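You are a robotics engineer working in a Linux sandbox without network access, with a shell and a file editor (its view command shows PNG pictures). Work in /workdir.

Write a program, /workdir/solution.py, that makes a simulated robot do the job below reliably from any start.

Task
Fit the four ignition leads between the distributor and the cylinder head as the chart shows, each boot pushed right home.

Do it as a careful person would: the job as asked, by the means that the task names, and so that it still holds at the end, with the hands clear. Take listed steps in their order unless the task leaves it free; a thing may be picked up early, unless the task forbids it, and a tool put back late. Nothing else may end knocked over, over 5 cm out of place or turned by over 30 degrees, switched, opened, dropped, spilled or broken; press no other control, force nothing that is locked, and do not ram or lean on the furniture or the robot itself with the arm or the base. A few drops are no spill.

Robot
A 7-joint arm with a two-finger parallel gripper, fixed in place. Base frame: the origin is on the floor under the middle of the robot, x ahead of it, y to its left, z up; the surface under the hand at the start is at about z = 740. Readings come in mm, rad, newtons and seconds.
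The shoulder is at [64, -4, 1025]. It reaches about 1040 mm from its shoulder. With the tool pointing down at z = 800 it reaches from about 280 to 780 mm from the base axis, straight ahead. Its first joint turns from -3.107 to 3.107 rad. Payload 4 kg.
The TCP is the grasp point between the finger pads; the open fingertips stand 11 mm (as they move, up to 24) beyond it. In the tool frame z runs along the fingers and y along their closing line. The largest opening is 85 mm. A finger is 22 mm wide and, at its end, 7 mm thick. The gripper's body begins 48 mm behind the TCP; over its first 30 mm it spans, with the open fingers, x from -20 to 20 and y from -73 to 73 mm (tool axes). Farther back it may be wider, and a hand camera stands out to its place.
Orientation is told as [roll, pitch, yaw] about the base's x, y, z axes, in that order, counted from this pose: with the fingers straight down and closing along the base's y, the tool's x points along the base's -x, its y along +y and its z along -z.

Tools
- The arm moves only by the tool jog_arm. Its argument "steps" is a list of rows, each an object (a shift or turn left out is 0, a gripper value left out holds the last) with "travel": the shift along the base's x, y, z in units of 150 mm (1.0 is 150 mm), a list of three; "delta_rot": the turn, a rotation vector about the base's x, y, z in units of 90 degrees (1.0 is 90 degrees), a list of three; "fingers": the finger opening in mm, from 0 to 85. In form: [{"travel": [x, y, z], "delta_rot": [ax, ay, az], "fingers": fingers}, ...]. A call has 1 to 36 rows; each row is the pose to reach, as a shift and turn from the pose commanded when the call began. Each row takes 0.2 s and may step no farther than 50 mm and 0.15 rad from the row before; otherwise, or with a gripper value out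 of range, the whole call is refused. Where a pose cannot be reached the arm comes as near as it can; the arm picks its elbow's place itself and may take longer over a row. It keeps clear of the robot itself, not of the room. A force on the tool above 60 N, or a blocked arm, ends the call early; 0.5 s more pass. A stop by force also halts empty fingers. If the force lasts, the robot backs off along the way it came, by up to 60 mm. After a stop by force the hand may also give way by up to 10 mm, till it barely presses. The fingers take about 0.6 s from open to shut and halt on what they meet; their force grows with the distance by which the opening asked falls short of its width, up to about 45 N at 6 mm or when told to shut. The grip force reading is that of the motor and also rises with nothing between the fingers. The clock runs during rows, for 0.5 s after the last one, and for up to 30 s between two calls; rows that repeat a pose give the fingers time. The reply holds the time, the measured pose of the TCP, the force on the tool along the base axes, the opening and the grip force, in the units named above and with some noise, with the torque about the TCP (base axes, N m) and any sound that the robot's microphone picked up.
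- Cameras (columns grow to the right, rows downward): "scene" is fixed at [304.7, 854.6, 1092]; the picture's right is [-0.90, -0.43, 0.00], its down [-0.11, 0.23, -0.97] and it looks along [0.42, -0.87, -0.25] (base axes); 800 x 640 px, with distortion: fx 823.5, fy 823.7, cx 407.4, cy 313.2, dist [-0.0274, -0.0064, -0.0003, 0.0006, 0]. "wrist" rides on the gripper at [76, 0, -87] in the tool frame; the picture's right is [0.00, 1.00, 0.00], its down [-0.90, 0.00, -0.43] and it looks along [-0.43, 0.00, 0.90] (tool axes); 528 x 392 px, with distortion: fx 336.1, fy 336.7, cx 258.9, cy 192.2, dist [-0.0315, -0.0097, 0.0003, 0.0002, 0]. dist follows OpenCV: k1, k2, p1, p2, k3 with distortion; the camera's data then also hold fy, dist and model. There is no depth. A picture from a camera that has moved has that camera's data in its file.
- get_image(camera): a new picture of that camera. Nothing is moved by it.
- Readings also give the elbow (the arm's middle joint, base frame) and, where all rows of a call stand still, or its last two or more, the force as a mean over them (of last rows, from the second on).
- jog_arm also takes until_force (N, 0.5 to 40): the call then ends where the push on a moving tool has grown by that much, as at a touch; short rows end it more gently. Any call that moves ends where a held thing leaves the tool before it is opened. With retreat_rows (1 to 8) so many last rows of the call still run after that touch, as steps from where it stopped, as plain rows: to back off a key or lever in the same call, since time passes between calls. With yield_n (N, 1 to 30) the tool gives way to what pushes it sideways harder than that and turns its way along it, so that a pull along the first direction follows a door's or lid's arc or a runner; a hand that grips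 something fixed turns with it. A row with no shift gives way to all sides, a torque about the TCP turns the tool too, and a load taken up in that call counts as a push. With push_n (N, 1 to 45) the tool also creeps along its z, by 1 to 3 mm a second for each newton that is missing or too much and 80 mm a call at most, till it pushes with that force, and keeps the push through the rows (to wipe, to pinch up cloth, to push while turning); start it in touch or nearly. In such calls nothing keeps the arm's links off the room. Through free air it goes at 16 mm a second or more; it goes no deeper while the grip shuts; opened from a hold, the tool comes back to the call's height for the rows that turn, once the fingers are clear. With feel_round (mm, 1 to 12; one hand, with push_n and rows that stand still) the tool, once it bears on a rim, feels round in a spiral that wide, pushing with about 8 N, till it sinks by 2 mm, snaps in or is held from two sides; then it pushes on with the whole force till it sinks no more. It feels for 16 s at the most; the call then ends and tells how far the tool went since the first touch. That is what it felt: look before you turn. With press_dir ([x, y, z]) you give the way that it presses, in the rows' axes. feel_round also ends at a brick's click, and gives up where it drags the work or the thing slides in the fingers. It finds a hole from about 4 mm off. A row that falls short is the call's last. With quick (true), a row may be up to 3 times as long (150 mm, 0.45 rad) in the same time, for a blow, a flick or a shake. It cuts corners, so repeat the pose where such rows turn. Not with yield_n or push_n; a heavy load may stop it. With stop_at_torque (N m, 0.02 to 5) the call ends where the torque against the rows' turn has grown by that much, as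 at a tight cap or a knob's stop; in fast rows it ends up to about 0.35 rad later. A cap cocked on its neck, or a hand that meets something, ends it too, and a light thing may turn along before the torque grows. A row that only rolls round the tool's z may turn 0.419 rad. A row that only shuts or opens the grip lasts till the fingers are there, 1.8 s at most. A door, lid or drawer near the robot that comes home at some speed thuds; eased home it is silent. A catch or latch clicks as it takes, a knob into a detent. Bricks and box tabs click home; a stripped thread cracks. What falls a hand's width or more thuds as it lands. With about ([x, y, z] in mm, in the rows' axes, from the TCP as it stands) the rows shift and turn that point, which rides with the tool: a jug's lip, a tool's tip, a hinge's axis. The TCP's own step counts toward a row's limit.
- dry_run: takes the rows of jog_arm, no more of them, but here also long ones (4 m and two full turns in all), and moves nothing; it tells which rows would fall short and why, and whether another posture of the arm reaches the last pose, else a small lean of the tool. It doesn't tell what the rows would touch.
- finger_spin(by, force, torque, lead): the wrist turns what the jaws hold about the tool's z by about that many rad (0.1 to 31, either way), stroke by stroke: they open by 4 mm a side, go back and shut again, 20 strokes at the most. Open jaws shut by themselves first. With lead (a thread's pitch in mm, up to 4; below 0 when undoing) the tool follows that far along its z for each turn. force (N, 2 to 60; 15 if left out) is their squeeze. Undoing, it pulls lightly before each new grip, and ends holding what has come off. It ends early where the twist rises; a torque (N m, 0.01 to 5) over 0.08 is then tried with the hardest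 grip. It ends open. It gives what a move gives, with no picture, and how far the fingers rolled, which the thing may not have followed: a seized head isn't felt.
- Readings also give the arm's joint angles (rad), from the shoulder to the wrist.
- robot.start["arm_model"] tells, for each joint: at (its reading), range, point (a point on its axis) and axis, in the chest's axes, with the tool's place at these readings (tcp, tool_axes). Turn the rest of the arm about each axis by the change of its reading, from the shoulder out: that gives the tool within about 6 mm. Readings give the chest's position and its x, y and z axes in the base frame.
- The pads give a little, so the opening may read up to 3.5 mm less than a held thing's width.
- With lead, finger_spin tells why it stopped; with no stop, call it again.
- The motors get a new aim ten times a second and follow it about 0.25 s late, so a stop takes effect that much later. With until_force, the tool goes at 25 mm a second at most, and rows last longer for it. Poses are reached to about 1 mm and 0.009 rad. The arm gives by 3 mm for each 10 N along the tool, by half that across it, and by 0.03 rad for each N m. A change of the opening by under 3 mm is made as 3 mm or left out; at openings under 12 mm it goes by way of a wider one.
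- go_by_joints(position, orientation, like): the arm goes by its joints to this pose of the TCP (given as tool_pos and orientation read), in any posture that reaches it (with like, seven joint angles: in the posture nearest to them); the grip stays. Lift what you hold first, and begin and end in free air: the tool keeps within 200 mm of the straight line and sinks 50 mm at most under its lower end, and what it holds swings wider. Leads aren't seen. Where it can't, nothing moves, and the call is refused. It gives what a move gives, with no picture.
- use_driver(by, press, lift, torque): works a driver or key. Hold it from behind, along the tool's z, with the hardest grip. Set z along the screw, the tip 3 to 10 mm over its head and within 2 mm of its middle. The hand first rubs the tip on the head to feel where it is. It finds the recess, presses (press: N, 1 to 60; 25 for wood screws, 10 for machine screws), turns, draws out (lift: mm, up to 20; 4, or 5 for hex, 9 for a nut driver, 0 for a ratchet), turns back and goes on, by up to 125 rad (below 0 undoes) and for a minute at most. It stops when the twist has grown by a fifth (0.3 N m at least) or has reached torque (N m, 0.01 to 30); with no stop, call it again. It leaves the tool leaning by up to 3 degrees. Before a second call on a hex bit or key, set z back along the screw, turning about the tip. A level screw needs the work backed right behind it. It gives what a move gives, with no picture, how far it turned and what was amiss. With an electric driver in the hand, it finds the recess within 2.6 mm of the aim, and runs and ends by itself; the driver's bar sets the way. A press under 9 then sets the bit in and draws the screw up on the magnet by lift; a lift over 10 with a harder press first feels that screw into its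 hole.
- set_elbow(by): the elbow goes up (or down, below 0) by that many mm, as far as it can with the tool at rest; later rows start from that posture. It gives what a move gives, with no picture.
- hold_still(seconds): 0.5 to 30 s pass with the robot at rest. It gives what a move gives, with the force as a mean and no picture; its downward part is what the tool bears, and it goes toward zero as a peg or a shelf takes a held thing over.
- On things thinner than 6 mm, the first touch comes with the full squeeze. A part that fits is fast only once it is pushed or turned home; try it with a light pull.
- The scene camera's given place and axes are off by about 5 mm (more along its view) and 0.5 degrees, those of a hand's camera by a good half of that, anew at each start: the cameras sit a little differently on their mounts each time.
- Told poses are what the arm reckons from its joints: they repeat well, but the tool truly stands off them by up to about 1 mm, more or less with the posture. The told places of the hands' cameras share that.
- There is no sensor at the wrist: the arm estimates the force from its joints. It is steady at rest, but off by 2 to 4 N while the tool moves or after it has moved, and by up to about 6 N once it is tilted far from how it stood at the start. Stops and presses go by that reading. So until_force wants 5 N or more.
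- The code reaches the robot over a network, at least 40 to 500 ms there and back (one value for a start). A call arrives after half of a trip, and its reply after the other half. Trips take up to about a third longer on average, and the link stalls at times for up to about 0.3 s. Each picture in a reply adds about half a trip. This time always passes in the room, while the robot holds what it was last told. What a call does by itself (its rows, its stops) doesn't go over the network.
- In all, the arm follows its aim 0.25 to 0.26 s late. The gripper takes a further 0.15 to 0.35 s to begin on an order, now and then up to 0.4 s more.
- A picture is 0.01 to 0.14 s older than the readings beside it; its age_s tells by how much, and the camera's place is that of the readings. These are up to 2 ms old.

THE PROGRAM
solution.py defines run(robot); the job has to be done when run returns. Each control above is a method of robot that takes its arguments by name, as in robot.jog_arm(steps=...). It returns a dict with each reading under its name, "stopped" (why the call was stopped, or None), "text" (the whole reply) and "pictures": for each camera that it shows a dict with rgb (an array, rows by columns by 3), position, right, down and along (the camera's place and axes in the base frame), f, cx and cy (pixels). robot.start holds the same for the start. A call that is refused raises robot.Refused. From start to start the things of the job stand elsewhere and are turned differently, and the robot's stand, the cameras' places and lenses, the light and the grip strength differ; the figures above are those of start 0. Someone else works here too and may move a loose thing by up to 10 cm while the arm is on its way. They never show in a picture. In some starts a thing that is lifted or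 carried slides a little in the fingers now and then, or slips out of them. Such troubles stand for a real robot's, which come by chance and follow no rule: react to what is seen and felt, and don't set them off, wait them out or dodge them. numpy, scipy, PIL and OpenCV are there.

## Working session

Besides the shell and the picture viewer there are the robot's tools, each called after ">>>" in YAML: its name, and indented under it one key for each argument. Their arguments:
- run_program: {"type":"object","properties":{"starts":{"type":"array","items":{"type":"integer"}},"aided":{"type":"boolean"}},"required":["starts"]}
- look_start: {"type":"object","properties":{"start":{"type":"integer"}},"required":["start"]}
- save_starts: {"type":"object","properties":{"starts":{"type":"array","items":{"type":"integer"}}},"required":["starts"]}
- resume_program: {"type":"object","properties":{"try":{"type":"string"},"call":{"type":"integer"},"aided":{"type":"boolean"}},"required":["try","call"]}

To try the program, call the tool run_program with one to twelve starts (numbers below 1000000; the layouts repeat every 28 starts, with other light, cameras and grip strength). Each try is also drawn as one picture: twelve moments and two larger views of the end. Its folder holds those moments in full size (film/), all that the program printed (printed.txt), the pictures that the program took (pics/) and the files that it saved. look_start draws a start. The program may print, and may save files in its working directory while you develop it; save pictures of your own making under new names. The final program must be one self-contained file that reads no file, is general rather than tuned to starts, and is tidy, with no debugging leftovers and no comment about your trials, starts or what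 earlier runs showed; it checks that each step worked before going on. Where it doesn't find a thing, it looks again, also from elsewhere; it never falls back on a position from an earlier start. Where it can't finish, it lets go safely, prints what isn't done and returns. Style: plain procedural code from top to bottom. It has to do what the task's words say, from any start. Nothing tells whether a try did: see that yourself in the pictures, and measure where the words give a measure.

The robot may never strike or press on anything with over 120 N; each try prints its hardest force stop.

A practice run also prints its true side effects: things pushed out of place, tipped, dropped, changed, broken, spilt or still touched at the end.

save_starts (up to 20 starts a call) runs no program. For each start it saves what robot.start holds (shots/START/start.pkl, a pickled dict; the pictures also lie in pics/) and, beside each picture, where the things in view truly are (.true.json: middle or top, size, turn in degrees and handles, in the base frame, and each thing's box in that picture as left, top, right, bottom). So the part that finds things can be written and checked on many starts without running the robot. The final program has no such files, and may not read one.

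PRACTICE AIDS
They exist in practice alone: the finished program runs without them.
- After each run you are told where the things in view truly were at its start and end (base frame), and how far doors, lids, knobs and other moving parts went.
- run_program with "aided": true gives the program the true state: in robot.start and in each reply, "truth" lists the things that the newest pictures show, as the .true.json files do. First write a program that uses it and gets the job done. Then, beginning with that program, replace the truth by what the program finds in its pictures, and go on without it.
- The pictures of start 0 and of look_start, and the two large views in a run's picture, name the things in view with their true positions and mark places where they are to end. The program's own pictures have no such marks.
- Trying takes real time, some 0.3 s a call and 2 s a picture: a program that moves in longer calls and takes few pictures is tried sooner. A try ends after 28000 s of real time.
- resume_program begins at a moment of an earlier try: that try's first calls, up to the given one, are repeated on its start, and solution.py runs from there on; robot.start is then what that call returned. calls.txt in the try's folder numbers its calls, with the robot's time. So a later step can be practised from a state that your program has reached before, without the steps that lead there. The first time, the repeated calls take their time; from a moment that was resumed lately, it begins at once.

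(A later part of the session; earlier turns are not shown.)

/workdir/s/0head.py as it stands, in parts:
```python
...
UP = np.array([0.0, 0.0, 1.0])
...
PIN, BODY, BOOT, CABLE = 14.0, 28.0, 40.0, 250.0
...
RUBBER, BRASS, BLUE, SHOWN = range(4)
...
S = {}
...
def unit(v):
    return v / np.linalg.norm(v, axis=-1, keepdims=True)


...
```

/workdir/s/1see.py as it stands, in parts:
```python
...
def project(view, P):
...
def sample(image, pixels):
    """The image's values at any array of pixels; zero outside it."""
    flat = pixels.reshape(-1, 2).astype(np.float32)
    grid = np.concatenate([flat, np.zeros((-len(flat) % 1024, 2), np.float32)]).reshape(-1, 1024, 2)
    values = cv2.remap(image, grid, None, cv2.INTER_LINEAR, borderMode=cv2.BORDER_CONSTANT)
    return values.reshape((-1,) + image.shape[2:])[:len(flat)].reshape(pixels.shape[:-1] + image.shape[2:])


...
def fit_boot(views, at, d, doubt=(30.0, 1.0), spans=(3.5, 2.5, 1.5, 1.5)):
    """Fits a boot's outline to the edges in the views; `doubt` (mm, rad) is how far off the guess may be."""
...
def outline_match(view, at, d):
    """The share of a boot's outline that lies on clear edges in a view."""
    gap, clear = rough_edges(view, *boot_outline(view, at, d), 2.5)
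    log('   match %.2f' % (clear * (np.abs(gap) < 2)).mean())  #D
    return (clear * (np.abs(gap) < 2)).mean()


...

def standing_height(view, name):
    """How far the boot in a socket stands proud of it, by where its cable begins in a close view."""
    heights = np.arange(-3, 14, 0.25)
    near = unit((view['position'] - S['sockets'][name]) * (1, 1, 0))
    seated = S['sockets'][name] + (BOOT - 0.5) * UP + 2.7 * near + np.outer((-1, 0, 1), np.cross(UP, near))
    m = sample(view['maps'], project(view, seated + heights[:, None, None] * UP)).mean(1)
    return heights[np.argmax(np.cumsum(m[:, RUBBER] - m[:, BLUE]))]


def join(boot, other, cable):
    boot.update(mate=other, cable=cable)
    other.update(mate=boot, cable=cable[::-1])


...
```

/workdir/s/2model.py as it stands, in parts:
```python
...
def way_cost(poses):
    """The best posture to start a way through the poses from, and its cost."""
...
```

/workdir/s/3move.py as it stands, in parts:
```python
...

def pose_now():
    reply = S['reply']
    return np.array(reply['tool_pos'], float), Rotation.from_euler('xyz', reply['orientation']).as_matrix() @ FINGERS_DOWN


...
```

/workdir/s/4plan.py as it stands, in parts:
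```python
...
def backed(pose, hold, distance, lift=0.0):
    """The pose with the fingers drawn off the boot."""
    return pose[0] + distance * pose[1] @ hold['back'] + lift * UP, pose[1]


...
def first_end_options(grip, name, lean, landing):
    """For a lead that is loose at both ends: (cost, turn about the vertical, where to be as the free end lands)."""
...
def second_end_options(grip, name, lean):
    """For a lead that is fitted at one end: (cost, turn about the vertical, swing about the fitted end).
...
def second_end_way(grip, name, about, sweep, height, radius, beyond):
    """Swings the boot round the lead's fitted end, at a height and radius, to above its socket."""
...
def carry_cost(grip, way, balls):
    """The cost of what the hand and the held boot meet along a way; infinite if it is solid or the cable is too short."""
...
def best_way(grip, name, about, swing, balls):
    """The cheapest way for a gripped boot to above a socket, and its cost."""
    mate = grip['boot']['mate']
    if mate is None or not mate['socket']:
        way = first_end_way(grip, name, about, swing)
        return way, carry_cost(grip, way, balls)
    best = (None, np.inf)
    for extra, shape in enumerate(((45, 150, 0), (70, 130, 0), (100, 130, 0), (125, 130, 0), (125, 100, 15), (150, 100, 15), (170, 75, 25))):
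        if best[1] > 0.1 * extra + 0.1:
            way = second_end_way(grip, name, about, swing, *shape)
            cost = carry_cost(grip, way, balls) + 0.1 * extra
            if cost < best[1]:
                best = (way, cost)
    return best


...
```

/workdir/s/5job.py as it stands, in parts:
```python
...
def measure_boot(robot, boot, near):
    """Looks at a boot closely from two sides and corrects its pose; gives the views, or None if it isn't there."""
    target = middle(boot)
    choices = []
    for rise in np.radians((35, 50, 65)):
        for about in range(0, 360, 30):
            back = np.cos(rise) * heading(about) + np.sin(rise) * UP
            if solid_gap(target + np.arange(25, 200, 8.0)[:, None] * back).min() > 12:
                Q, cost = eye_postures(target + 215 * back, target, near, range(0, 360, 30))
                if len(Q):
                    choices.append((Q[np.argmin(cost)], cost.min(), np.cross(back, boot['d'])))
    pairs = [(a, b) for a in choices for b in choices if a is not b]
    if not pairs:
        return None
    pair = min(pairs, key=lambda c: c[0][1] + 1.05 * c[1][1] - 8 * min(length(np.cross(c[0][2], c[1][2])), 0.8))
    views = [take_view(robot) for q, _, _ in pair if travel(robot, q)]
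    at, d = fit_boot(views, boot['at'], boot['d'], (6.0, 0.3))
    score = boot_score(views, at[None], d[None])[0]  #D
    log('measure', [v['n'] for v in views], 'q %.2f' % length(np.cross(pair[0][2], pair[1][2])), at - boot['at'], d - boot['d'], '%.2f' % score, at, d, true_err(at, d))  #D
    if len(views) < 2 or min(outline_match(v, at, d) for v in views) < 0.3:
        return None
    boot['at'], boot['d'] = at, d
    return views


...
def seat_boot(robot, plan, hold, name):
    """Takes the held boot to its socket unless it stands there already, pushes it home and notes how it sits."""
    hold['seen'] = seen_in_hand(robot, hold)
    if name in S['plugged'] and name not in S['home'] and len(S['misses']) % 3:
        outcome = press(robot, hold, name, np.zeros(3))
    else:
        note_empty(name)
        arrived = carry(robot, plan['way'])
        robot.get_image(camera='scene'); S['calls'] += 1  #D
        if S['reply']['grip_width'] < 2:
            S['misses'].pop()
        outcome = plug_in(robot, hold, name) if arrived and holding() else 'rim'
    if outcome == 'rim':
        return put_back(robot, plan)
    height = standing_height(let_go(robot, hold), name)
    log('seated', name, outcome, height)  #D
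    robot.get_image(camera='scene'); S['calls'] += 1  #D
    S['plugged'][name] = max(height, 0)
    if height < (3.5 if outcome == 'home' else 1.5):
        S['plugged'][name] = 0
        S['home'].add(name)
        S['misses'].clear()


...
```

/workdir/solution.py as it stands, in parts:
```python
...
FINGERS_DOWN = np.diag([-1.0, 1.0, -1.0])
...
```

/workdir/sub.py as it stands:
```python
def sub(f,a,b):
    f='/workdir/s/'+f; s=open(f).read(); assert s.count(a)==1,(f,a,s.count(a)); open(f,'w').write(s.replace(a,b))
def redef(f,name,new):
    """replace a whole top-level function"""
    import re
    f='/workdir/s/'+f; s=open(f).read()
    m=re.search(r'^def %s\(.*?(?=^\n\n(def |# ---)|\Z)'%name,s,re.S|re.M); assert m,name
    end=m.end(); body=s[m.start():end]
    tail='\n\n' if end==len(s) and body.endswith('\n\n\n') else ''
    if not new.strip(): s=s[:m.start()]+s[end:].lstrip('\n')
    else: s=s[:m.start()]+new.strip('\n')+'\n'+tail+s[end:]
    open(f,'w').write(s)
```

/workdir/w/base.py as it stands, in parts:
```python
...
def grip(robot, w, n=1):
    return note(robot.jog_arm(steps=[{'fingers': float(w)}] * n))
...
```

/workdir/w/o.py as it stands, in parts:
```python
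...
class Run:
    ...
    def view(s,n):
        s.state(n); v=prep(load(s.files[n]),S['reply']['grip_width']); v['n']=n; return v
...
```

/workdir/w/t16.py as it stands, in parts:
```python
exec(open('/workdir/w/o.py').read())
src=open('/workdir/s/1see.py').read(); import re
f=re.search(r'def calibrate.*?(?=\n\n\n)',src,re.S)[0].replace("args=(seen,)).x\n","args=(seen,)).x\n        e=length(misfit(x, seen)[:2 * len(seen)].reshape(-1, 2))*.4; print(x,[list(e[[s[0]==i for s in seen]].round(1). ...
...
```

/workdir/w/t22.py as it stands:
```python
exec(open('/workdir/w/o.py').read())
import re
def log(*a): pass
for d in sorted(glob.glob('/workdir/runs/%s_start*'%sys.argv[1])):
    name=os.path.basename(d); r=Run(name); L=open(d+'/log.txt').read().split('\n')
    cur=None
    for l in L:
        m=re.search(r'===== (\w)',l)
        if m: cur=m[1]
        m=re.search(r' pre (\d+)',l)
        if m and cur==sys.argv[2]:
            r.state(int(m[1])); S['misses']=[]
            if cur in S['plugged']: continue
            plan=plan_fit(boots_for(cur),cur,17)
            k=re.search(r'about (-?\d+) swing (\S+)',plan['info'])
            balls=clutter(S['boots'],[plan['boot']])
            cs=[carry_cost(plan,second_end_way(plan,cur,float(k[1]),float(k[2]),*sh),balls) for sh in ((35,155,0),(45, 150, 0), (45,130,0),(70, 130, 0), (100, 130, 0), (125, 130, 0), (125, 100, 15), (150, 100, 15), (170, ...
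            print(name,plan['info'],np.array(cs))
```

```bash
cd /workdir && cat > w/t23.py <<'E'
exec(open('/workdir/w/o.py').read())
import re
def log(*a): pass
def sh2(view, name):
    heights = np.arange(-3, 14, 0.25)
    near = unit((view['position'] - S['sockets'][name]) * (1, 1, 0))
    seated = S['sockets'][name] + (BOOT - 0.5) * UP + 2.7 * near + np.outer(np.arange(-3, 4), np.cross(UP, near))
    blue = sample(view['maps'], project(view, seated + heights[:, None, None] * UP))[..., BLUE].max(1)
    return heights[np.argmax(np.cumsum(0.5 - blue))]
out=[]
for d in sorted(glob.glob('/workdir/runs/0[12]*_start*')):
    name=os.path.basename(d)
    if name[:3] not in sys.argv[1:]: continue
    r=Run(name); L=open(d+'/log.txt').read().split('\n')
    s=[]
    for l in L:
        m=re.search(r' hand (\d+)',l)
        if m: n=int(m[1])+1
        m=re.search(r'seated (\w) (\w+)',l)
        if m:
            v=r.view(n); a,b=standing_height(v,m[1]),sh2(v,m[1]); out.append((a,b)); s.append('%s %.1f/%.1f'%(m[1],a,b))
    print(name,' | '.join(s))
out=np.array(out); print(np.median(out,0),np.percentile(out,[1,5,95,99],axis=0))
E
python3 w/t23.py 016 017 020
```

```text
016_start1 A 0.0/0.0 | 1 0.5/0.8 | D -0.5/-0.5 | 2 0.2/0.2 | B 0.5/0.5 | 3 -0.2/-0.2 | C 0.2/0.2 | 4 -0.2/-0.2
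016_start13 A -0.2/-0.2 | 1 0.5/0.5 | D 0.0/0.0 | 2 -0.2/-0.2 | B 0.5/0.2 | 3 -0.8/-0.8 | C 0.2/0.0 | 4 -0.5/-0.8
016_start18 A 0.0/-0.2 | 1 0.8/1.0 | D -0.2/-0.5 | 2 0.2/0.2 | B -0.5/-0.5 | 3 0.2/0.0 | C -0.5/-0.8 | 4 -0.2/-0.2
016_start19 A 0.0/-0.2 | 1 0.2/0.5 | D 1.0/1.0 | 2 0.0/0.0 | B 1.0/1.0 | 3 -0.5/-0.5 | C 0.8/0.8 | C 1.0/1.0 | 4 -0.5/-0.5
016_start20 A 0.0/0.0 | 1 0.8/0.8 | D 0.8/0.8 | 2 0.0/-0.2 | B 0.0/0.0 | 3 -0.2/-0.2 | C 0.2/0.2 | 4 -0.5/-0.8
016_start22 A 0.0/0.0 | 1 0.8/0.8 | D -0.5/-0.8 | 2 0.0/0.0 | B -0.2/-0.2 | 3 -0.2/-0.2 | C 0.8/0.8 | 4 0.0/0.0
016_start3 A -0.5/-0.5 | 1 0.8/0.5 | D -0.5/-0.5 | 2 -0.8/-1.8 | B -0.2/-0.5 | 3 -0.5/-0.8 | C -0.5/-0.5 | 4 -0.5/-0.8
016_start4 A -0.2/-0.2 | 1 0.2/0.2 | D 0.0/0.0 | 2 0.5/0.5 | B 0.5/0.5 | 3 0.2/0.2 | C 0.0/0.0 | 4 -0.2/-0.2
016_start5 A 0.0/0.0 | 1 0.5/0.5 | D -0.5/-0.5 | 2 0.0/0.0 | B 0.0/-0.2 | 3 -0.2/-0.2 | C 0.5/0.5 | 4 -0.2/-0.2
016_start6 A -0.2/-0.5 | 1 0.0/0.0 | D 0.2/0.2 | 2 0.2/0.0 | B 0.0/0.0 | 3 -0.2/-0.5 | C 0.2/0.0 | 4 -0.5/-0.5
016_start7 A 0.5/0.5 | 1 -0.2/-0.2 | D 0.2/0.2 | 2 0.5/0.5 | B -0.8/-0.8 | 3 -0.2/-0.2 | C -1.2/-1.2 | 4 0.0/0.0
016_start8 A 0.0/0.0 | 1 0.8/0.5 | D -0.5/-0.5 | 2 0.8/-3.0 | B 0.2/0.0 | 3 0.0/0.0 | C 1.5/1.5 | 4 -0.5/-0.5
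017_start37 A -0.8/-1.0 | 1 0.8/0.8 | D -0.8/-0.5 | 2 -3.0/-3.0 | B -0.2/-0.5 | 3 -0.2/-0.2 | C -0.8/-1.0 | 4 -0.2/-0.2
017_start38 A -0.2/-0.2 | 1 0.0/0.0 | D 0.2/0.0 | 2 -0.2/-0.5 | B -0.5/-0.5 | 3 -0.5/-0.8 | C 0.0/0.0 | 4 -0.5/-0.5
017_start39 A -0.5/-0.5 | 1 -0.2/-0.2 | D 0.0/0.0 | 2 -0.5/-3.0 | B -0.2/-0.2 | 3 0.2/0.0 | C 0.0/0.0 | 4 -0.5/-0.5
017_start40 A 0.2/0.2 | 1 0.2/0.2 | D 0.5/0.5 | 2 1.0/1.0 | B -0.8/-0.8 | 3 0.5/0.5 | C 0.2/0.2 | 4 0.5/0.5
017_start42 A -0.5/-0.8 | 1 -0.2/-0.2 | D 0.5/0.5 | 2 -0.2/0.0 | B 0.0/0.0 | 3 -0.8/-0.8 | C 0.0/0.0 | 4 -0.5/-0.5
017_start44 A 0.2/0.0 | 1 0.2/0.0 | D 0.0/0.0 | 2 0.2/0.0 | B 0.8/0.5 | 3 -0.5/-0.5 | C 0.0/-0.2 | 4 -0.5/-0.8
017_start45 A 0.5/0.2 | 1 -0.2/0.0 | D 0.0/0.0 | 2 -0.5/-0.5 | B 0.0/-0.2 | 3 -0.5/-0.5 | C 0.8/0.8 | 4 -0.5/-0.5
017_start49 A 1.0/0.8 | 1 1.2/1.0 | D -2.2/-2.2 | 2 -0.2/-0.2 | B 2.8/2.8 | 3 0.2/0.2 | C -0.8/-0.8 | 4 0.2/0.2
017_start51 A -0.2/-0.2 | 1 -0.5/-0.5 | D 0.2/0.2 | 2 0.2/0.5 | B 0.2/0.0 | 3 -0.5/-0.5 | C 0.0/0.0 | 4 -0.5/-0.5
017_start52 A 0.5/0.2 | D 0.2/0.2 | 2 1.2/2.5 | B 0.5/0.2 | 3 0.8/0.8 | C 0.0/0.0 | 4 0.5/0.5
017_start53 A 0.0/0.0 | 1 0.0/0.0 | D 0.0/0.0 | 2 0.5/0.8 | B 0.5/0.2 | 3 -0.5/-0.5 | C 0.2/0.2 | 4 -0.5/-0.5
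017_start54 A 0.2/0.2 | 1 0.8/1.0 | D 0.5/0.5 | 2 0.8/0.8 | B 0.2/0.2 | 3 0.5/0.5 | C 0.0/0.0 | 4 0.2/0.0
020_start42 A 0.0/0.0 | 1 -0.8/-0.8 | D -0.8/-1.2 | 2 0.0/0.0 | B -0.2/-0.2 | 3 -0.2/-0.2 | C -0.2/-0.2 | 4 -0.2/-0.2
020_start44 A -0.5/-0.5 | 1 -0.5/-0.5 | D -1.2/-1.5 | 2 -0.5/-0.5 | B -0.5/-0.5 | 3 -0.8/-0.8 | C 0.0/0.0 | 4 -0.8/-1.0
020_start45 A 0.0/0.0 | 1 13.8/0.8 | D -0.5/-0.5 | 2 0.0/-0.2 | B 0.0/0.0 | 3 0.0/0.2 | C 0.5/0.2 | 4 -0.2/-0.2
020_start49 A 1.2/1.2 | 1 -0.5/-0.8 | D -2.0/-2.0 | 2 1.0/0.8 | B 3.0/3.0 | 3 0.8/0.5 | C -0.2/-0.2 | 4 1.0/1.0
020_start52 A 0.2/0.2 | 1 0.5/1.0 | D 0.0/0.0 | 2 0.5/0.5 | B 0.5/0.2 | 3 0.5/0.5 | C 0.0/0.0 | 4 0.5/0.5
020_start54 A 0.0/0.0 | 1 0.2/0.5 | D -0.2/-0.2 | 2 0.2/0.2 | B 0.0/0.0 | 3 0.0/0.2 | C 0.0/0.0 | 4 0.2/0.2
020_start57 A -0.2/-0.2 | 1 0.2/1.2 | D 0.0/0.0 | 2 0.0/0.0 | B -0.5/-0.5 | 3 -0.2/-0.2 | C 0.5/0.5 | 4 0.2/0.2
020_start60 A -1.0/-1.0 | 1 0.2/0.5 | D 0.2/0.2 | 2 -0.8/-0.8 | D -0.2/-0.2 | 2 0.5/0.5 | B -0.5/-0.5 | 3 -0.5/-0.5 | C 0.0/-0.2 | 4 -0.2/-0.5
020_start63 A 0.2/0.2 | 1 0.5/0.5 | D 0.0/0.0 | 2 0.0/0.0 | B -0.8/-0.8 | 3 0.0/0.0 | C 0.2/0.2 | 4 0.0/0.0
020_start64 A 0.0/-0.2 | 1 0.2/0.2 | D 0.8/0.8 | 2 0.0/0.0 | B 0.2/0.2 | 3 0.0/0.0 | C 0.0/0.0 | 4 0.0/0.0
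020_start75 A 0.0/0.0 | 1 0.5/0.5 | D 0.0/0.0 | 2 0.2/0.0 | B -0.2/-0.2 | 3 -0.2/-0.5 | C 0.5/0.8 | 4 0.0/0.0
020_start78 A 0.8/0.8 | 1 0.0/0.2 | D 0.0/-0.2 | 2 0.0/0.2 | B 0.2/0.0 | 3 0.2/0.2 | C 0.5/0.5 | 4 -0.2/-0.2
[0. 0.] [[-1.33 -2.33]
 [-0.75 -0.75]
 [ 0.75  0.89]
 [ 1.64  1.61]]
```

```bash
cd /workdir && cat > w/e1.py <<'E'
exec(open('sub.py').read())
redef('s/1see.py','standing_height','''def standing_height(view, name):
    """How far the boot in a socket stands proud of it, by where its cable begins in a close view."""
    heights = np.arange(-3, 14, 0.25)
    near = unit((view['position'] - S['sockets'][name]) * (1, 1, 0))
    seated = S['sockets'][name] + (BOOT - 0.5) * UP + 2.7 * near + np.outer(np.arange(-3, 4), np.cross(UP, near))
    blue = sample(view['maps'], project(view, seated + heights[:, None, None] * UP))[..., BLUE].max(1)
    return heights[np.argmax(np.cumsum(0.5 - blue))]
''')
sub('s/5job.py',"""    at, d = fit_boot(views, boot['at'], boot['d'], (6.0, 0.3))
""","""    if boot['socket']:
        guesses = S['sockets'][boot['socket']] + np.outer(np.arange(0, PIN, 2), UP)
        boot['at'] = max(guesses, key=lambda at: sum(outline_match(v, at, -UP) for v in views))
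    at, d = fit_boot(views, boot['at'], boot['d'], (6.0, 0.3))
""")
sub('s/5job.py',"(3.5 if outcome == 'home' else 1.5)","(4.5 if outcome == 'home' else 1.5)")
sub('s/4plan.py',"""    for extra, shape in enumerate(((45, 150, 0), (70, 130, 0), (100, 130, 0), (125, 130, 0), (125, 100, 15), (150, 100, 15), (170, 75, 25))):
        if best[1] > 0.1 * extra + 0.1:
            way = second_end_way(grip, name, about, swing, *shape)
            cost = carry_cost(grip, way, balls) + 0.1 * extra
""","""    # Low ways come first: they push a fitted cable aside, where a high one may come down inside its loop.
    for extra, *shape in ((0, 45, 150, 0), (0.1, 35, 155, 0), (0.2, 45, 130, 0), (0.5, 70, 130, 0), (1.2, 100, 130, 0),
                          (1.5, 125, 130, 0), (3, 125, 100, 15), (3, 150, 100, 15), (3, 170, 75, 25)):
        if best[1] > extra + 0.1:
            way = second_end_way(grip, name, about, swing, *shape)
            cost = carry_cost(grip, way, balls) + extra
""")
E
python3 w/e1.py; cat > w/t24.py <<'E'
exec(open('/workdir/w/o.py').read())
def log(*a): pass
for run,name,ns in (('020_start45','1',(39,40)),('020_start45','1',(48,49)),('020_start60','D',(61,62)),('020_start60','2',(71,72))):
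    r=Run(run); views=[r.view(n) for n in ns]
    g=S['sockets'][name]+np.outer(np.arange(0,PIN,2),UP)
    print(run,name,np.array([[outline_match(v,at,-UP) for at in g] for v in views]))
    at,d=fit_boot(views,g[0],-UP,(6,.3)); print(at-g[0],d,[outline_match(v,at,d) for v in views])
E
python3 w/t24.py; python3 w/t22.py 020 2 | cut -c1-140
```

```text
020_start45 1 [[0.69 0.5  0.51 0.48 0.38 0.37 0.34]
 [0.3  0.29 0.19 0.21 0.17 0.16 0.16]]
[-0.53  0.21 -0.48] [ 0.01 -0.01 -1.  ] [np.float32(0.59660983), np.float32(0.3754572)]
020_start45 1 [[0.61 0.48 0.49 0.43 0.36 0.33 0.32]
 [0.33 0.32 0.23 0.25 0.21 0.19 0.17]]
[ 0.06  0.09 -1.02] [ 0.03 -0.   -1.  ] [np.float32(0.55877066), np.float32(0.43716812)]
020_start60 D [[0.68 0.6  0.57 0.47 0.36 0.36 0.36]
 [0.8  0.71 0.56 0.52 0.43 0.4  0.43]]
[ 0.17  0.23 -1.24] [ 0.02 -0.01 -1.  ] [np.float32(0.62949574), np.float32(0.79111737)]
020_start60 2 [[0.41 0.37 0.4  0.34 0.3  0.26 0.2 ]
 [0.73 0.62 0.49 0.54 0.44 0.38 0.37]]
[ 0.11  0.98 -1.33] [ 0.    0.03 -1.  ] [np.float32(0.5259406), np.float32(0.6562927)]
020_start42 kind (35, False, 11.0) w 28 grip 0.00 static 0.85 carry 0.00 strain 0.05 about 43 swing 102.0 lean 285 [0.   0.   0.   0.   0.  
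020_start44 kind (45, False, 5.8) w 28 grip 0.40 static 1.62 carry 2.55 strain 0.05 about 24 swing 97.0 lean 270 [1.57 2.71 3.75 5.56 4.68 4
020_start45 kind (35, False, 11.0) w 28 grip 0.00 static 0.76 carry 0.22 strain 0.21 about 9 swing 81.0 lean 285 [0.   0.16 1.09 4.17 5.73 5
020_start49 kind (45, False, 5.8) w 28 grip 0.40 static 1.50 carry 2.20 strain 0.06 about -19 swing 68.0 lean 270 [0.97 2.16 3.25 4.61 5.01 
020_start52 kind (45, False, 5.8) w 28 grip 0.40 static 1.52 carry 2.53 strain 0.04 about -6 swing 69.0 lean 270 [1.37 2.49 3.36 5.54 5.04 5
020_start54 kind (45, False, 5.8) w 28 grip 0.40 static 1.51 carry 3.06 strain 0.04 about -20 swing 69.0 lean 270 [1.68 2.94 3.94 5.88 4.96 
020_start57 kind (45, False, 5.8) w 28 grip 0.40 static 1.64 carry 2.33 strain 0.05 about 29 swing 103.0 lean 270 [1.2  2.14 3.4  5.59 5.16 
020_start60 kind (35, False, 11.0) w 28 grip 0.00 static 1.17 carry 4.35 strain 0.57 about -19 swing 70.0 lean 270 [3.96 5.5  6.96 6.71 5.73
020_start63 kind (45, False, 5.8) w 28 grip 0.40 static 1.51 carry 3.28 strain 0.05 about -14 swing 71.0 lean 270 [2.1  3.38 4.58 5.32 4.61 
020_start64 kind (45, False, 5.8) w 28 grip 0.40 static 1.65 carry 3.01 strain 0.26 about 30 swing 105.0 lean 270 [1.99 2.9  4.36 6.18 4.91 
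020_start75 kind (45, False, 5.8) w 28 grip 0.40 static 1.64 carry 2.22 strain 0.04 about 10 swing 101.0 lean 270 [1.24 2.18 3.52 5.81 5.12 
020_start78 kind (45, False, 5.8) w 28 grip 0.40 static 1.62 carry 2.14 strain 0.05 about 9 swing 98.0 lean 270 [1.07 2.03 2.9  5.2  5.07 5.Traceback (most recent call last):
  File "/workdir/w/e1.py", line 2, in <module>
    redef('s/1see.py','standing_height','''def standing_height(view, name):
    ~~~~~^^^^^^^^^^^^^^^^^^^^^^^^^^^^^^^^^^^^^^^^^^^^^^^^^^^^^^^^^^^^^^^^^^
        """How far the boot in a socket stands proud of it, by where its cable begins in a close view."""
        ^^^^^^^^^^^^^^^^^^^^^^^^^^^^^^^^^^^^^^^^^^^^^^^^^^^^^^^^^^^^^^^^^^^^^^^^^^^^^^^^^^^^^^^^^^^^^^^^^
    ...<4 lines>...
        return heights[np.argmax(np.cumsum(0.5 - blue))]
        ^^^^^^^^^^^^^^^^^^^^^^^^^^^^^^^^^^^^^^^^^^^^^^^^
    ''')
    ^^^^
  File "<string>", line 6, in redef
FileNotFoundError: [Errno 2] No such file or directory: '/workdir/s/s/1see.py'
```

```bash
cd /workdir && awk '$1>=380 && $1<=560' runs/020_start75/log.txt | grep -v "push" | cut -c1-220; echo; awk '$1>=318 && $1<=352 || $1>=497 && $1<=540' runs/020_start78/log.txt | grep -v "push" | cut -c1-220
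```

```text
380  631.1 press B home [3.6 0.9 0.6]
382  634.2    short [-3.03 -0.15 -0.93] [-0.01  0.02  0.01] [-0.14  1.11  0.49  2.28 -1.94  1.69  0.01]
387  641.8 seated B home -0.25
405  666.3 survey [70, 71, 72, 73, 74] 1.8s [0.37, 0.36, 0.78, 0.32, 0.33, 0.28, 0.79, 0.81]
405  666.3    0 A [27.99 28.01 56.33] [-0. -0. -1.] 1.00 51 0.31 [1] ERR [-0.18 -0.16  0.33] tilt 0/1 yaw 90/-38.0
405  666.3    1 1 [128.98 101.99  62.15] [-0. -0. -1.] 1.00 51 0.31 [0] ERR [-0.19 -0.18  0.15] tilt 0/0 yaw 90/-121.0
405  666.3    2 D [-28.01  27.99  56.33] [-0. -0. -1.] 1.00 51 0.30 [3] ERR [-0.18 -0.18  0.33] tilt 0/1 yaw 90/-22.0
405  666.3    3 2 [129.    33.99  62.15] [-0. -0. -1.] 1.00 51 0.30 [2] ERR [-0.18  0.82  0.15] tilt 0/1 yaw 90/-117.0
405  666.3    4 B [ 28.01 -27.99  56.33] [-0. -0. -1.] 1.00 54 -1.00 [] ERR [-1.17 -0.16  0.33] tilt 0/2 yaw 90/67.0
405  666.3    5 None [-44.67 170.16   7.6 ] [-0.96  0.28  0.04] 0.94 50 1.40 [6] ERR [-0.37  0.38 -0.96] tilt 92/90 yaw 74/73.0
405  666.3    6 None [233.62  84.28   8.44] [ 0.94 -0.32  0.07] 0.53 50 1.40 [5] ERR [ 0.18 -0.69 -0.5 ] tilt 94/89 yaw 71/72.0
405  666.3 ===== 3 0
405  666.3 plan 3 0 0 None
427  696.1 survey [75, 76, 77, 78, 79, 80, 81] 1.9s [0.35, 0.32, 0.67, 0.31, 0.27, 0.24, 0.81, 0.76]
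427  696.1    0 A [27.99 28.01 56.33] [-0. -0. -1.] 1.00 51 0.31 [1] ERR [-0.18 -0.16  0.33] tilt 0/1 yaw 90/-38.0
427  696.1    1 1 [128.98 101.99  62.15] [-0. -0. -1.] 1.00 51 0.31 [0] ERR [-0.19 -0.18  0.15] tilt 0/0 yaw 90/-121.0
427  696.1    2 D [-28.01  27.99  56.33] [-0. -0. -1.] 1.00 51 0.30 [3] ERR [-0.18 -0.18  0.33] tilt 0/1 yaw 90/-22.0
427  696.1    3 2 [129.    33.99  62.15] [-0. -0. -1.] 1.00 51 0.30 [2] ERR [-0.18  0.82  0.15] tilt 0/1 yaw 90/-117.0
427  696.1    4 B [ 28.01 -27.99  56.33] [-0. -0. -1.] 1.00 51 0.29 [7] ERR [-1.17 -0.16  0.33] tilt 0/2 yaw 90/67.0
427  696.1    5 None [-44.6  170.58   7.19] [-0.96  0.29  0.02] 0.93 50 0.34 [6] ERR [-0.35  0.59 -1.09] tilt 91/90 yaw 73/73.0
427  696.1    6 None [232.93  85.48   6.5 ] [ 0.95 -0.29 -0.06] 0.63 50 0.34 [5] ERR [-0.64  0.14 -0.68] tilt 86/89 yaw 73/72.0
427  696.1    7 None [ 172.55 -190.05   12.75] [ 0.08 -0.51 -0.85] 0.50 51 0.29 [4] ERR [-0.62  0.46 -0.14] tilt 31/33 yaw 8/-110.0
427  696.1 ===== 3 1
427  696.1 plan 3 552 7 ('kind (35, False, 11.0) w 28 grip 0.00 static 1.04 carry 0.00 strain 0.05 about -8 swing 45.0 lean 270', array([717.37, -80.22, 752.75]), array([-0.11,  1.06,  0.23,  0.73, -0.26,  1.39, -1.15]))
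427  696.1    routes [1.62 0.  ]
435  713.9 measure [82, 83] q 0.82 [ 0.19 -0.88  0.56] [ 0.01 -0.02  0.01] 0.99 [717.56 -81.1  753.32] [ 0.08 -0.53 -0.84] ERR [-0.5  -0.15  0.25] tilt 33/33 yaw 9/-110.0
435  713.9    match 0.97
435  713.9    match 0.88
435  713.9 plan 3 556 7 ('kind (35, False, 11.0) w 28 grip 0.00 static 1.03 carry 0.00 strain 0.05 about -9 swing 45.0 lean 270', array([717.56, -81.1 , 753.32]), array([-0.09,  1.05,  0.24,  0.75, -0.24,  1.38, -1.16]))
440  723.6 pre 84 [-0.03  0.12  0.06] [-0.  0. -0.] ERR [-0.49 -0.07  0.33] tilt 33/33 yaw 8/-110.0
440  723.6    match 0.58
442  726.0 at [-0.22 -0.39  1.05] [-0.1 -0.9 -1.2]
443  727.4 shut 14.7 40.0 [-0.22 -0.39  1.05] [ 0.1 -0.9 -1.3]
445  728.5 hand 85 [0.05 0.22 0.03] [-0.  0.  0.] 14.7 ERR [ 0.33 -0.09  0.33] tilt 33/33 yaw 9/-110.0
449  741.5 hand 86 [0.25 0.16 0.15] [-0.  0.  0.] 14.7 ERR [0.11 0.67 0.28] tilt 0/1 yaw 169/-114.0
470  768.8    jog: None snap [-0.4 -0.8 38.5]
477  775.8 press 3 home [4.4 1.3 1.8]
479  778.7    short [-2.09 -1.79 -0.37] [ 0.    0.01 -0.  ] [-0.24  1.   -0.04  1.08 -0.6   1.27 -1.11]
484  785.7 seated 3 home -0.25
507  816.9 survey [88, 89, 90, 91, 92, 93, 94] 2.5s [0.32, 0.34, 0.79, 0.28, 0.28, 0.24, 0.26, 0.83]
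507  816.9    0 A [27.99 28.01 56.33] [-0. -0. -1.] 1.00 51 0.31 [1] ERR [-0.18 -0.16  0.33] tilt 0/1 yaw 90/-38.0
507  816.9    1 1 [128.98 101.99  62.15] [-0. -0. -1.] 1.00 51 0.31 [0] ERR [-0.19 -0.18  0.15] tilt 0/0 yaw 90/-121.0
507  816.9    2 D [-28.01  27.99  56.33] [-0. -0. -1.] 1.00 51 1.32 [3] ERR [-0.18 -0.18  0.33] tilt 0/1 yaw 90/-22.0
507  816.9    3 2 [129.    33.99  62.15] [-0. -0. -1.] 1.00 51 1.32 [2] ERR [-0.18  0.82  0.15] tilt 0/1 yaw 90/-117.0
507  816.9    4 B [ 28.01 -27.99  56.33] [-0. -0. -1.] 1.00 51 0.30 [5] ERR [-0.17 -0.16  0.33] tilt 0/1 yaw 90/68.0
507  816.9    5 3 [129.02 -34.01  62.15] [-0. -0. -1.] 1.00 51 0.30 [4] ERR [-0.16  0.82  0.15] tilt 0/1 yaw 90/-114.0
507  816.9    6 None [-44.6  170.41   6.55] [-0.96  0.29  0.01] 0.92 51 0.36 [7] ERR [-0.32  0.52 -1.53] tilt 90/90 yaw 73/73.0
507  816.9    7 None [233.13  85.98   6.5 ] [ 0.96 -0.27 -0.06] 0.53 51 0.36 [6] ERR [-0.54  0.36 -0.76] tilt 87/89 yaw 74/72.0
507  816.9 ===== C 0
507  816.9 plan C 88 6 None
507  816.9 shift plan 168 (((90, False, 5.8), 0.9166666666666666, np.float64(0.3), np.float64(0.9365719076084601), np.float64(0.069693104594673), 240, -1), array([500.7 , 280.1 , 746.54]), array([ 0.18,  0.83, -0.66,  1.
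514  835.9 at [ 0.6   0.48 -1.05] [-1.5 -1.1 -1.3]
515  837.2 shut 14.7 40.0 [ 0.4  -1.42 -0.35] [-2.1 -2.8  3. ]
517  864.3    short [-0.68  1.98 -1.69] [ 0.   -0.    0.01] [ 0.34  1.   -0.65  1.39  0.66  0.97  2.01]
546  907.5 survey [97, 98, 99, 100, 101, 102, 103] 1.9s [0.35, 0.32, 0.65, 0.31, 0.27, 0.23, 0.25, 0.79]
546  907.5    0 A [27.99 28.01 56.33] [-0. -0. -1.] 1.00 51 0.31 [1] ERR [-0.18 -0.16  0.33] tilt 0/1 yaw 90/-38.0
546  907.5    1 1 [128.98 101.99  62.15] [-0. -0. -1.] 1.00 51 0.31 [0] ERR [-0.19 -0.18  0.15] tilt 0/0 yaw 90/-121.0
546  907.5    2 D [-28.01  27.99  56.33] [-0. -0. -1.] 1.00 51 0.31 [3] ERR [-0.18 -0.18  0.33] tilt 0/1 yaw 90/-22.0
546  907.5    3 2 [129.    33.99  62.15] [-0. -0. -1.] 1.00 51 0.31 [2] ERR [-0.18  0.82  0.15] tilt 0/1 yaw 90/-117.0
546  907.5    4 B [ 28.01 -27.99  56.33] [-0. -0. -1.] 1.00 51 0.29 [5] ERR [-0.17 -0.16  0.33] tilt 0/1 yaw 90/68.0
546  907.5    5 3 [129.02 -34.01  62.15] [-0. -0. -1.] 1.00 51 0.29 [4] ERR [-0.16  0.82  0.15] tilt 0/1 yaw 90/-114.0
546  907.5    6 None [225.19 207.62   6.5 ] [ 0.99 -0.14 -0.05] 0.92 51 0.29 [7] ERR [ 0.16  0.27 -0.87] tilt 87/90 yaw 82/82.0
546  907.5    7 None [-63.01 244.6    6.5 ] [-1.    0.09 -0.01] 0.91 51 0.29 [6] ERR [-0.24  0.25 -1.33] tilt 89/90 yaw 85/85.0
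546  907.5 ===== C 1
546  907.5 plan C 259 23 ('kind (35, False, 5.8) w 28 grip 0.40 static 2.23 carry 0.00 strain 1.19 about 173 swing [513.  25. 740.] lean 165', array([770.02, 317.45, 746.5 ]), array([ 1.13,  1.09,  0.8 ,  1.48,  0.36,  0
546  907.5    routes [13.64  1.99  0.  ]
551  920.4    routes [1.79 0.  ]
556  926.9 measure [104, 105] q 0.75 [-0.15 -0.45  0.65] [0.   0.01 0.02] 0.97 [769.87 317.   747.15] [ 0.99 -0.13 -0.03] ERR [-0.01 -0.28 -0.48] tilt 88/90 yaw 82/82.0
556  926.9    match 0.97
556  926.9    match 0.98
556  926.9 plan C 197 26 ('kind (35, False, 5.8) w 28 grip 0.40 static 2.23 carry 0.00 strain 1.28 about 173 swing [513.  25. 740.] lean 165', array([769.87, 317.  , 747.15]), array([ 1.16,  1.11,  0.84,  1.5 ,  0.32,  0
557  931.0    routes [1.92 0.  ]

318  575.6 survey [55, 56, 57, 58, 59, 60, 61] 2.2s [0.33, 0.8, 0.73, 0.28, 0.26, 0.23, 0.79, 0.8]
318  575.6    0 A [27.99 28.01 56.4 ] [-0. -0. -1.] 1.00 51 0.30 [1] ERR [-0.07  0.02  0.4 ] tilt 0/1 yaw 90/-38.0
318  575.6    1 1 [128.97 102.11  62.44] [-0. -0. -1.] 1.00 51 0.30 [0] ERR [-0.09  0.12  0.44] tilt 0/0 yaw 90/-100.0
318  575.6    2 D [-28.01  27.99  56.4 ] [-0. -0. -1.] 1.00 51 0.30 [3] ERR [-0.07  0.    0.4 ] tilt 0/1 yaw 90/-23.0
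318  575.6    3 2 [128.99  34.11  62.44] [-0. -0. -1.] 1.00 51 0.30 [2] ERR [-0.07  0.12  0.44] tilt 0/1 yaw 90/-117.0
318  575.6    4 None [ -58.   -107.37    7.78] [-0.99  0.15 -0.01] 0.94 51 0.34 [6] ERR [-0.2   0.74 -0.05] tilt 89/90 yaw 82/81.0
318  575.6    5 None [-27.76 198.03   6.94] [-0.91  0.42  0.01] 0.85 51 0.34 [7] ERR [ 0.    0.62 -1.17] tilt 90/90 yaw 65/65.0
318  575.6    6 None [ 228.14 -151.98    8.09] [ 0.98 -0.18 -0.03] 0.75 51 0.34 [4] ERR [  86.31 -183.59  -66.52] tilt 88/1 yaw 79/-117.0
318  575.6    7 None [235.14  76.16   6.5 ] [ 0.91 -0.4  -0.05] 0.65 51 0.34 [5] ERR [-0.81  1.38 -0.87] tilt 87/89 yaw 66/64.0
318  575.6 ===== B 0
318  575.6 plan B 168 19 ('kind (75, True, 5.8) w 28 grip 0.90 static 1.89 carry 1.23 strain 0.66 about 38 swing [586. -86. 740.] lean 210', array([536.94, -47.35, 747.78]), array([ 0.35,  1.  ,  0.99,  1.3 ,  2.43, -1.4
318  575.6    routes [47.65  2.89  0.  ]
327  598.7 measure [62, 63] q 0.84 [-0.19  0.15 -0.63] [0.   0.   0.01] 0.50 [536.75 -47.2  747.15] [-0.99  0.15  0.  ] ERR [-0.39  0.86 -0.86] tilt 90/90 yaw 81/81.0
327  598.7    match 0.29
327  598.7    match 0.98
350  637.5 survey [64, 65, 66, 67, 68, 69, 70] 2.3s [0.31, 0.8, 0.7, 0.33, 0.26, 0.24, 0.8, 0.77]
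350  637.5    0 A [27.99 28.01 56.4 ] [-0. -0. -1.] 1.00 51 0.30 [1] ERR [-0.07  0.02  0.4 ] tilt 0/1 yaw 90/-38.0
350  637.5    1 1 [128.97 102.11  62.44] [-0. -0. -1.] 1.00 51 0.30 [0] ERR [-0.09  0.12  0.44] tilt 0/0 yaw 90/-100.0
350  637.5    2 D [-28.01  27.99  56.4 ] [-0. -0. -1.] 1.00 51 0.29 [3] ERR [-0.07  0.    0.4 ] tilt 0/1 yaw 90/-23.0
350  637.5    3 2 [128.99  34.11  62.44] [-0. -0. -1.] 1.00 51 0.29 [2] ERR [-0.07  0.12  0.44] tilt 0/1 yaw 90/-117.0
350  637.5    4 None [ -58.29 -107.61    7.36] [-0.99  0.14  0.  ] 0.95 51 0.34 [6] ERR [-0.47  0.62 -0.7 ] tilt 90/90 yaw 82/81.0
350  637.5    5 None [-27.85 198.06   6.79] [-0.91  0.42  0.  ] 0.94 51 0.34 [7] ERR [-0.13  0.57 -1.26] tilt 90/90 yaw 65/65.0
350  637.5    6 None [ 228.5  -151.96    6.5 ] [ 0.98 -0.19 -0.05] 0.61 51 0.34 [4] ERR [  86.69 -183.51  -67.86] tilt 87/1 yaw 79/-117.0
350  637.5    7 None [235.4   75.63   6.5 ] [ 0.91 -0.41 -0.04] 0.57 51 0.34 [5] ERR [-0.49  1.   -0.95] tilt 88/89 yaw 66/64.0
350  637.5 ===== B 1
350  637.5 plan B 220 16 ('kind (65, False, 5.8) w 28 grip 2.50 static 3.48 carry 1.39 strain 0.65 about 38 swing [586. -86. 740.] lean 210', array([536.66, -47.6 , 747.36]), array([ 0.16,  1.07,  0.7 ,  0.99, -0.5 ,  1.
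350  637.5    routes [55.45  0.96  0.  ]
497  903.4 survey [88, 89, 90, 91, 92, 93, 94] 2.0s [0.34, 0.29, 0.74, 0.28, 0.26, 0.23, 0.22, 0.81]
497  903.4    0 A [27.99 28.01 56.4 ] [-0. -0. -1.] 1.00 51 0.30 [1] ERR [-0.07  0.02  0.4 ] tilt 0/1 yaw 90/-38.0
497  903.4    1 1 [128.97 102.11  62.44] [-0. -0. -1.] 1.00 51 0.30 [0] ERR [-0.09  0.12  0.44] tilt 0/0 yaw 90/-100.0
497  903.4    2 D [-28.01  27.99  56.4 ] [-0. -0. -1.] 1.00 51 0.30 [3] ERR [-0.07  0.    0.4 ] tilt 0/1 yaw 90/-22.0
497  903.4    3 2 [128.99  34.11  62.44] [-0. -0. -1.] 1.00 51 0.30 [2] ERR [-0.07  0.12  0.44] tilt 0/0 yaw 90/-117.0
497  903.4    4 B [ 28.01 -27.99  56.4 ] [-0. -0. -1.] 1.00 51 0.31 [5] ERR [0.95 0.02 0.4 ] tilt 0/2 yaw 90/55.0
497  903.4    5 3 [129.01 -33.89  62.44] [-0. -0. -1.] 1.00 51 0.31 [4] ERR [-0.05  0.12  0.44] tilt 0/0 yaw 90/-129.0
497  903.4    6 None [-27.87 198.09   6.52] [-0.91  0.42 -0.01] 0.88 51 0.34 [7] ERR [-0.15  0.6  -1.35] tilt 89/90 yaw 65/65.0
497  903.4    7 None [235.16  75.98   6.5 ] [ 0.91 -0.41 -0.05] 0.66 51 0.34 [6] ERR [-0.76  1.27 -0.87] tilt 87/89 yaw 66/64.0
497  903.4 ===== C 0
497  903.4 plan C 90 1 None
497  903.4 shift plan 288 (((90, False, 5.8), 0.9166666666666666, np.float64(0.3), np.float64(0.8682413620142876), np.float64(0.06971856334452521), 240, -1), array([567.53, 257.89, 746.52]), array([ 0.2 ,  0.87, -0.5 ,  
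504  922.7 at [ 0.61  0.16 -0.87] [-0.5  1.   1.3]
505  924.3 shut 14.7 39.2 [ 0.61 -0.14 -0.37] [-0.9 -0.5  4.1]
536 1001.0 survey [97, 98, 99, 100, 101, 102, 103] 2.0s [0.34, 0.26, 0.62, 0.31, 0.25, 0.23, 0.22, 0.75]
536 1001.0    0 A [27.99 28.01 56.4 ] [-0. -0. -1.] 1.00 51 0.30 [1] ERR [-0.07  0.02  0.4 ] tilt 0/1 yaw 90/-38.0
536 1001.0    1 1 [128.97 102.11  62.44] [-0. -0. -1.] 1.00 51 0.30 [0] ERR [-0.09  0.12  0.44] tilt 0/1 yaw 90/-100.0
536 1001.0    2 D [-28.01  27.99  56.4 ] [-0. -0. -1.] 1.00 51 0.30 [3] ERR [-0.07  0.    0.4 ] tilt 0/1 yaw 90/-22.0
536 1001.0    3 2 [128.99  34.11  62.44] [-0. -0. -1.] 1.00 51 0.30 [2] ERR [-0.07  0.12  0.44] tilt 0/0 yaw 90/-117.0
536 1001.0    4 B [ 28.01 -27.99  56.4 ] [-0. -0. -1.] 1.00 51 0.31 [5] ERR [0.95 0.02 0.4 ] tilt 0/2 yaw 90/55.0
536 1001.0    5 3 [129.01 -33.89  62.44] [-0. -0. -1.] 1.00 51 0.31 [4] ERR [-0.05  0.12  0.44] tilt 0/0 yaw 90/-129.0
536 1001.0    6 None [-63.6  242.83   8.02] [-0.99  0.11  0.04] 0.93 51 0.29 [7] ERR [-0.74  0.46 -0.5 ] tilt 92/90 yaw 84/83.0
536 1001.0    7 None [224.92 202.49   6.5 ] [ 0.98 -0.16 -0.07] 0.86 51 0.29 [6] ERR [ 0.06  1.53 -0.56] tilt 86/90 yaw 81/81.0
536 1001.0 ===== C 1
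536 1001.0 plan C 231 25 ('kind (35, False, 5.8) w 28 grip 0.40 static 2.23 carry 0.00 strain 1.18 about 174 swing [564. -25. 740.] lean 165', array([819.86, 262.5 , 746.5 ]), array([ 0.9 ,  1.04,  0.62,  1.41,  0.67,  0
536 1001.0    routes [6.   1.63 0.  ]
```

```bash
cd /workdir && sed -i "s#'s/#'#" w/e1.py && python3 w/e1.py && python3 w/t22.py 020 2 | cut -c1-120 && python3 build.py final && awk 'length>120 {print FILENAME": "FNR": "length": "$0}' solution.py; python3 -m pyflakes solution.py 2>&1 | head; python3 -m pycodestyle --max-line-length=120 solution.py 2>&1 | head; wc solution.py; cat build.py
```

```text
020_start42 kind (35, False, 11.0) w 28 grip 0.00 static 0.85 carry 0.00 strain 0.05 about 43 swing 102.0 lean 285 [0.  
020_start44 kind (45, False, 5.8) w 28 grip 0.40 static 1.62 carry 1.56 strain 0.05 about 24 swing 97.0 lean 270 [1.57 2
020_start45 kind (35, False, 11.0) w 28 grip 0.00 static 0.76 carry 0.10 strain 0.21 about 9 swing 81.0 lean 285 [0.   0
020_start49 kind (45, False, 5.8) w 28 grip 0.40 static 1.50 carry 1.12 strain 0.06 about -19 swing 68.0 lean 270 [0.97 
020_start52 kind (45, False, 5.8) w 28 grip 0.40 static 1.52 carry 1.50 strain 0.04 about -6 swing 69.0 lean 270 [1.37 2
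020_start54 kind (45, False, 5.8) w 28 grip 0.40 static 1.51 carry 1.89 strain 0.04 about -20 swing 69.0 lean 270 [1.68 
020_start57 kind (45, False, 5.8) w 28 grip 0.40 static 1.64 carry 1.47 strain 0.05 about 29 swing 103.0 lean 270 [1.2  
020_start60 kind (35, False, 5.8) w 28 grip 0.40 static 1.51 carry 3.44 strain 0.69 about -19 swing 70.0 lean 270 [3.31 
020_start63 kind (45, False, 5.8) w 28 grip 0.40 static 1.51 carry 2.14 strain 0.05 about -14 swing 71.0 lean 270 [2.1  
020_start64 kind (45, False, 5.8) w 28 grip 0.40 static 1.65 carry 2.18 strain 0.26 about 30 swing 105.0 lean 270 [1.99 
020_start75 kind (45, False, 5.8) w 28 grip 0.40 static 1.64 carry 1.36 strain 0.04 about 10 swing 101.0 lean 270 [1.24 
020_start78 kind (45, False, 5.8) w 28 grip 0.40 static 1.62 carry 1.29 strain 0.05 about 9 swing 98.0 lean 270 [1.07 2.
1534 lines
solution.py: 630: 122:         gap = np.minimum(gap, np.maximum(np.sqrt((x - px) ** 2 + (y - py) ** 2) - radius, np.maximum(-9 - z, z - height)))
solution.py: 770: 122:     return np.array(reply['tool_pos'], float), Rotation.from_euler('xyz', reply['orientation']).as_matrix() @ FINGERS_DOWN
solution.py: 1009: 121:     """The places through which a boot rises till its lead hangs free; higher if it has to cross the engine to `side`."""
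solution.py: 1059: 122:     """The cost of what the hand and the held boot meet along a way; infinite if it is solid or the cable is too short."""
solution.py: 1102: 123:     """The cheapest plan to take one of the boots to a socket: its grip, way and starting posture; None if over `limit`."""
solution.py: 1120: 124:                     turns = second_end_options(grip, name, lean) if second else first_end_options(grip, name, lean, landing)
solution.py: 1134: 129:         posture, strain = way_cost([backed(grip['pose'], hold, 45, 35), grip['pose']] + way + [home, backed(home, hold, 45, 35)])
solution.py: 1197: 134:             for *eye, roll in ((70, -150, 220, 90), (-50, -60, 210, 130), (90, 0, 250, 0), (-50, 60, 210, -130), (70, 150, 220, -90)):
solution.py: 1534: 123:         print(f'Lead {letter}-{digit} is fitted.' if S['home'] >= {letter, digit} else f'Not done: lead {letter}-{digit}.')
python3.13: No module named pyflakes
python3.13: No module named pycodestyle
 1534 10154 73147 solution.py
import glob,sys,re
src=''.join(open(f).read() for f in sorted(glob.glob('/workdir/s/[0-9]*.py')))
if 'final' in sys.argv:
    src=''.join(l for l in src.splitlines(True) if not l.rstrip().endswith('#D'))
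for a in sys.argv[1:]:
    if a.endswith('.py'):
        src+='''

def resume(robot, name, n):
    with open('/workdir/runs/%s/meta.pkl' % name, 'rb') as f:
        for _ in range(n): m = pickle.load(f)
    S.update(m); S.update(reply=robot.start, hands={}, npic=0, snaps=0, stops=0)
    if 'fitted' in m: S.update(plugged=dict.fromkeys(S['fitted'],0),home=set(S['fitted']),misses=[],partner=dict(zip('ABCD1342','1342ABCD')))

'''+open(a).read()
compile(src,'solution.py','exec')
open('/workdir/solution.py','w').write(src)
print(len(src.splitlines()),'lines')
```

```bash
cd /workdir && cat > w/e2.py <<'E'
exec(open('sub.py').read())
sub('2model.py',"""        gap = np.minimum(gap, np.maximum(np.sqrt((x - px) ** 2 + (y - py) ** 2) - radius, np.maximum(-9 - z, z - height)))
""","""        flat = np.sqrt((x - px) ** 2 + (y - py) ** 2) - radius
        gap = np.minimum(gap, np.maximum(flat, np.maximum(-9 - z, z - height)))
""")
sub('3move.py' if 'def pose_now' in open('s/3move.py').read() else '2model.py',"""    reply = S['reply']
    return np.array(reply['tool_pos'], float), Rotation.from_euler('xyz', reply['orientation']).as_matrix() @ FINGERS_DOWN
""","""    turn = Rotation.from_euler('xyz', S['reply']['orientation']).as_matrix()
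    return np.array(S['reply']['tool_pos'], float), turn @ FINGERS_DOWN
""")
sub('4plan.py','''"""The places through which a boot rises till its lead hangs free; higher if it has to cross the engine to `side`."""''','''"""The places through which a boot rises till its lead hangs free; higher to cross the engine to `side`."""''')
sub('4plan.py','''"""The cost of what the hand and the held boot meet along a way; infinite if it is solid or the cable is too short."""''','''"""The cost of what the hand and its boot meet along a way; infinite if it is solid or the cable too short."""''')
sub('4plan.py','''"""The cheapest plan to take one of the boots to a socket: its grip, way and starting posture; None if over `limit`."""''','''"""The cheapest plan (grip, way, starting posture) to take one of the boots to a socket; None if over `limit`."""''')
sub('4plan.py',"""                    turns = second_end_options(grip, name, lean) if second else first_end_options(grip, name, lean, landing)
""","""                    turns = (second_end_options(grip, name, lean) if second
                             else first_end_options(grip, name, lean, landing))
""")
sub('4plan.py',"""        posture, strain = way_cost([backed(grip['pose'], hold, 45, 35), grip['pose']] + way + [home, backed(home, hold, 45, 35)])
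""","""        before, after = (backed(pose, hold, 45, 35) for pose in (grip['pose'], home))
        posture, strain = way_cost([before, grip['pose']] + way + [home, after])
""")
sub('5job.py',"""            for *eye, roll in ((70, -150, 220, 90), (-50, -60, 210, 130), (90, 0, 250, 0), (-50, 60, 210, -130), (70, 150, 220, -90)):
""","""            for *eye, roll in ((70, -150, 220, 90), (-50, -60, 210, 130), (90, 0, 250, 0),
                               (-50, 60, 210, -130), (70, 150, 220, -90)):
""")
sub('5job.py',"""        print(f'Lead {letter}-{digit} is fitted.' if S['home'] >= {letter, digit} else f'Not done: lead {letter}-{digit}.')
""","""        if S['home'] >= {letter, digit}:
            print(f'Lead {letter}-{digit} is fitted.')
        else:
            print(f'Not done: lead {letter}-{digit} is not home at both ends.')
""")
E
python3 w/e2.py && python3 build.py final && cat > w/lint.py <<'E'
import ast,re,builtins
src=open('/workdir/solution.py').read(); T=ast.parse(src)
L=src.split('\n')
for i,l in enumerate(L,1):
    if len(l)>120: print('long',i)
    if l!=l.rstrip(): print('trailing',i)
    if l.startswith('def ') and not (L[i-2]=='' and (L[i-3]=='' or L[i-3].startswith('# ---')) and L[i-4]!='' or L[i-3].startswith('# ---')): print('blank',i,l)
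    if l.startswith('# ---') and not (L[i-2]==L[i-3]=='' and L[i-4]!=''): print('blank',i,l)
loads={n.id for n in ast.walk(T) if isinstance(n,ast.Name) and isinstance(n.ctx,ast.Load)}
top=set()
for n in T.body:
    if isinstance(n,ast.FunctionDef): top.add(n.name)
    elif isinstance(n,(ast.Import,ast.ImportFrom)): top|={a.asname or a.name for a in n.names}
    elif isinstance(n,ast.Assign): top|={m.id for t in n.targets for m in ast.walk(t) if isinstance(m,ast.Name)}
print('unused top',top-loads)
for f in T.body:
    if isinstance(f,ast.FunctionDef):
        st={n.id for n in ast.walk(f) if isinstance(n,ast.Name) and isinstance(n.ctx,ast.Store)}|{a.arg for a in ast.walk(f) if isinstance(a,ast.arg)}|{g.name for g in ast.walk(f) if isinstance(g,ast.FunctionDef) and g is not f}
        ld={n.id for n in ast.walk(f) if isinstance(n,ast.Name) and isinstance(n.ctx,ast.Load)}
        if st-ld-{'_'}: print('unused',f.name,st-ld-{'_'})
        if ld-st-top-set(dir(builtins)): print('undefined',f.name,ld-st-top-set(dir(builtins)))
        if st&top: print('shadow',f.name,st&top)
print(sorted(set(re.findall(r"S\['(\w+)'\]",src))))
E
python3 w/lint.py; python3 build.py
```

```text
1541 lines
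unused top {'run'}
unused read_bench {'cost'}
unused locate_engine {'p'}
shadow measure_boot {'rise'}
['arm', 'boots', 'hands', 'home', 'misses', 'mount', 'origin', 'partner', 'plugged', 'reply', 'snaps', 'sockets', 'stops', 'yaw']
1598 lines
```

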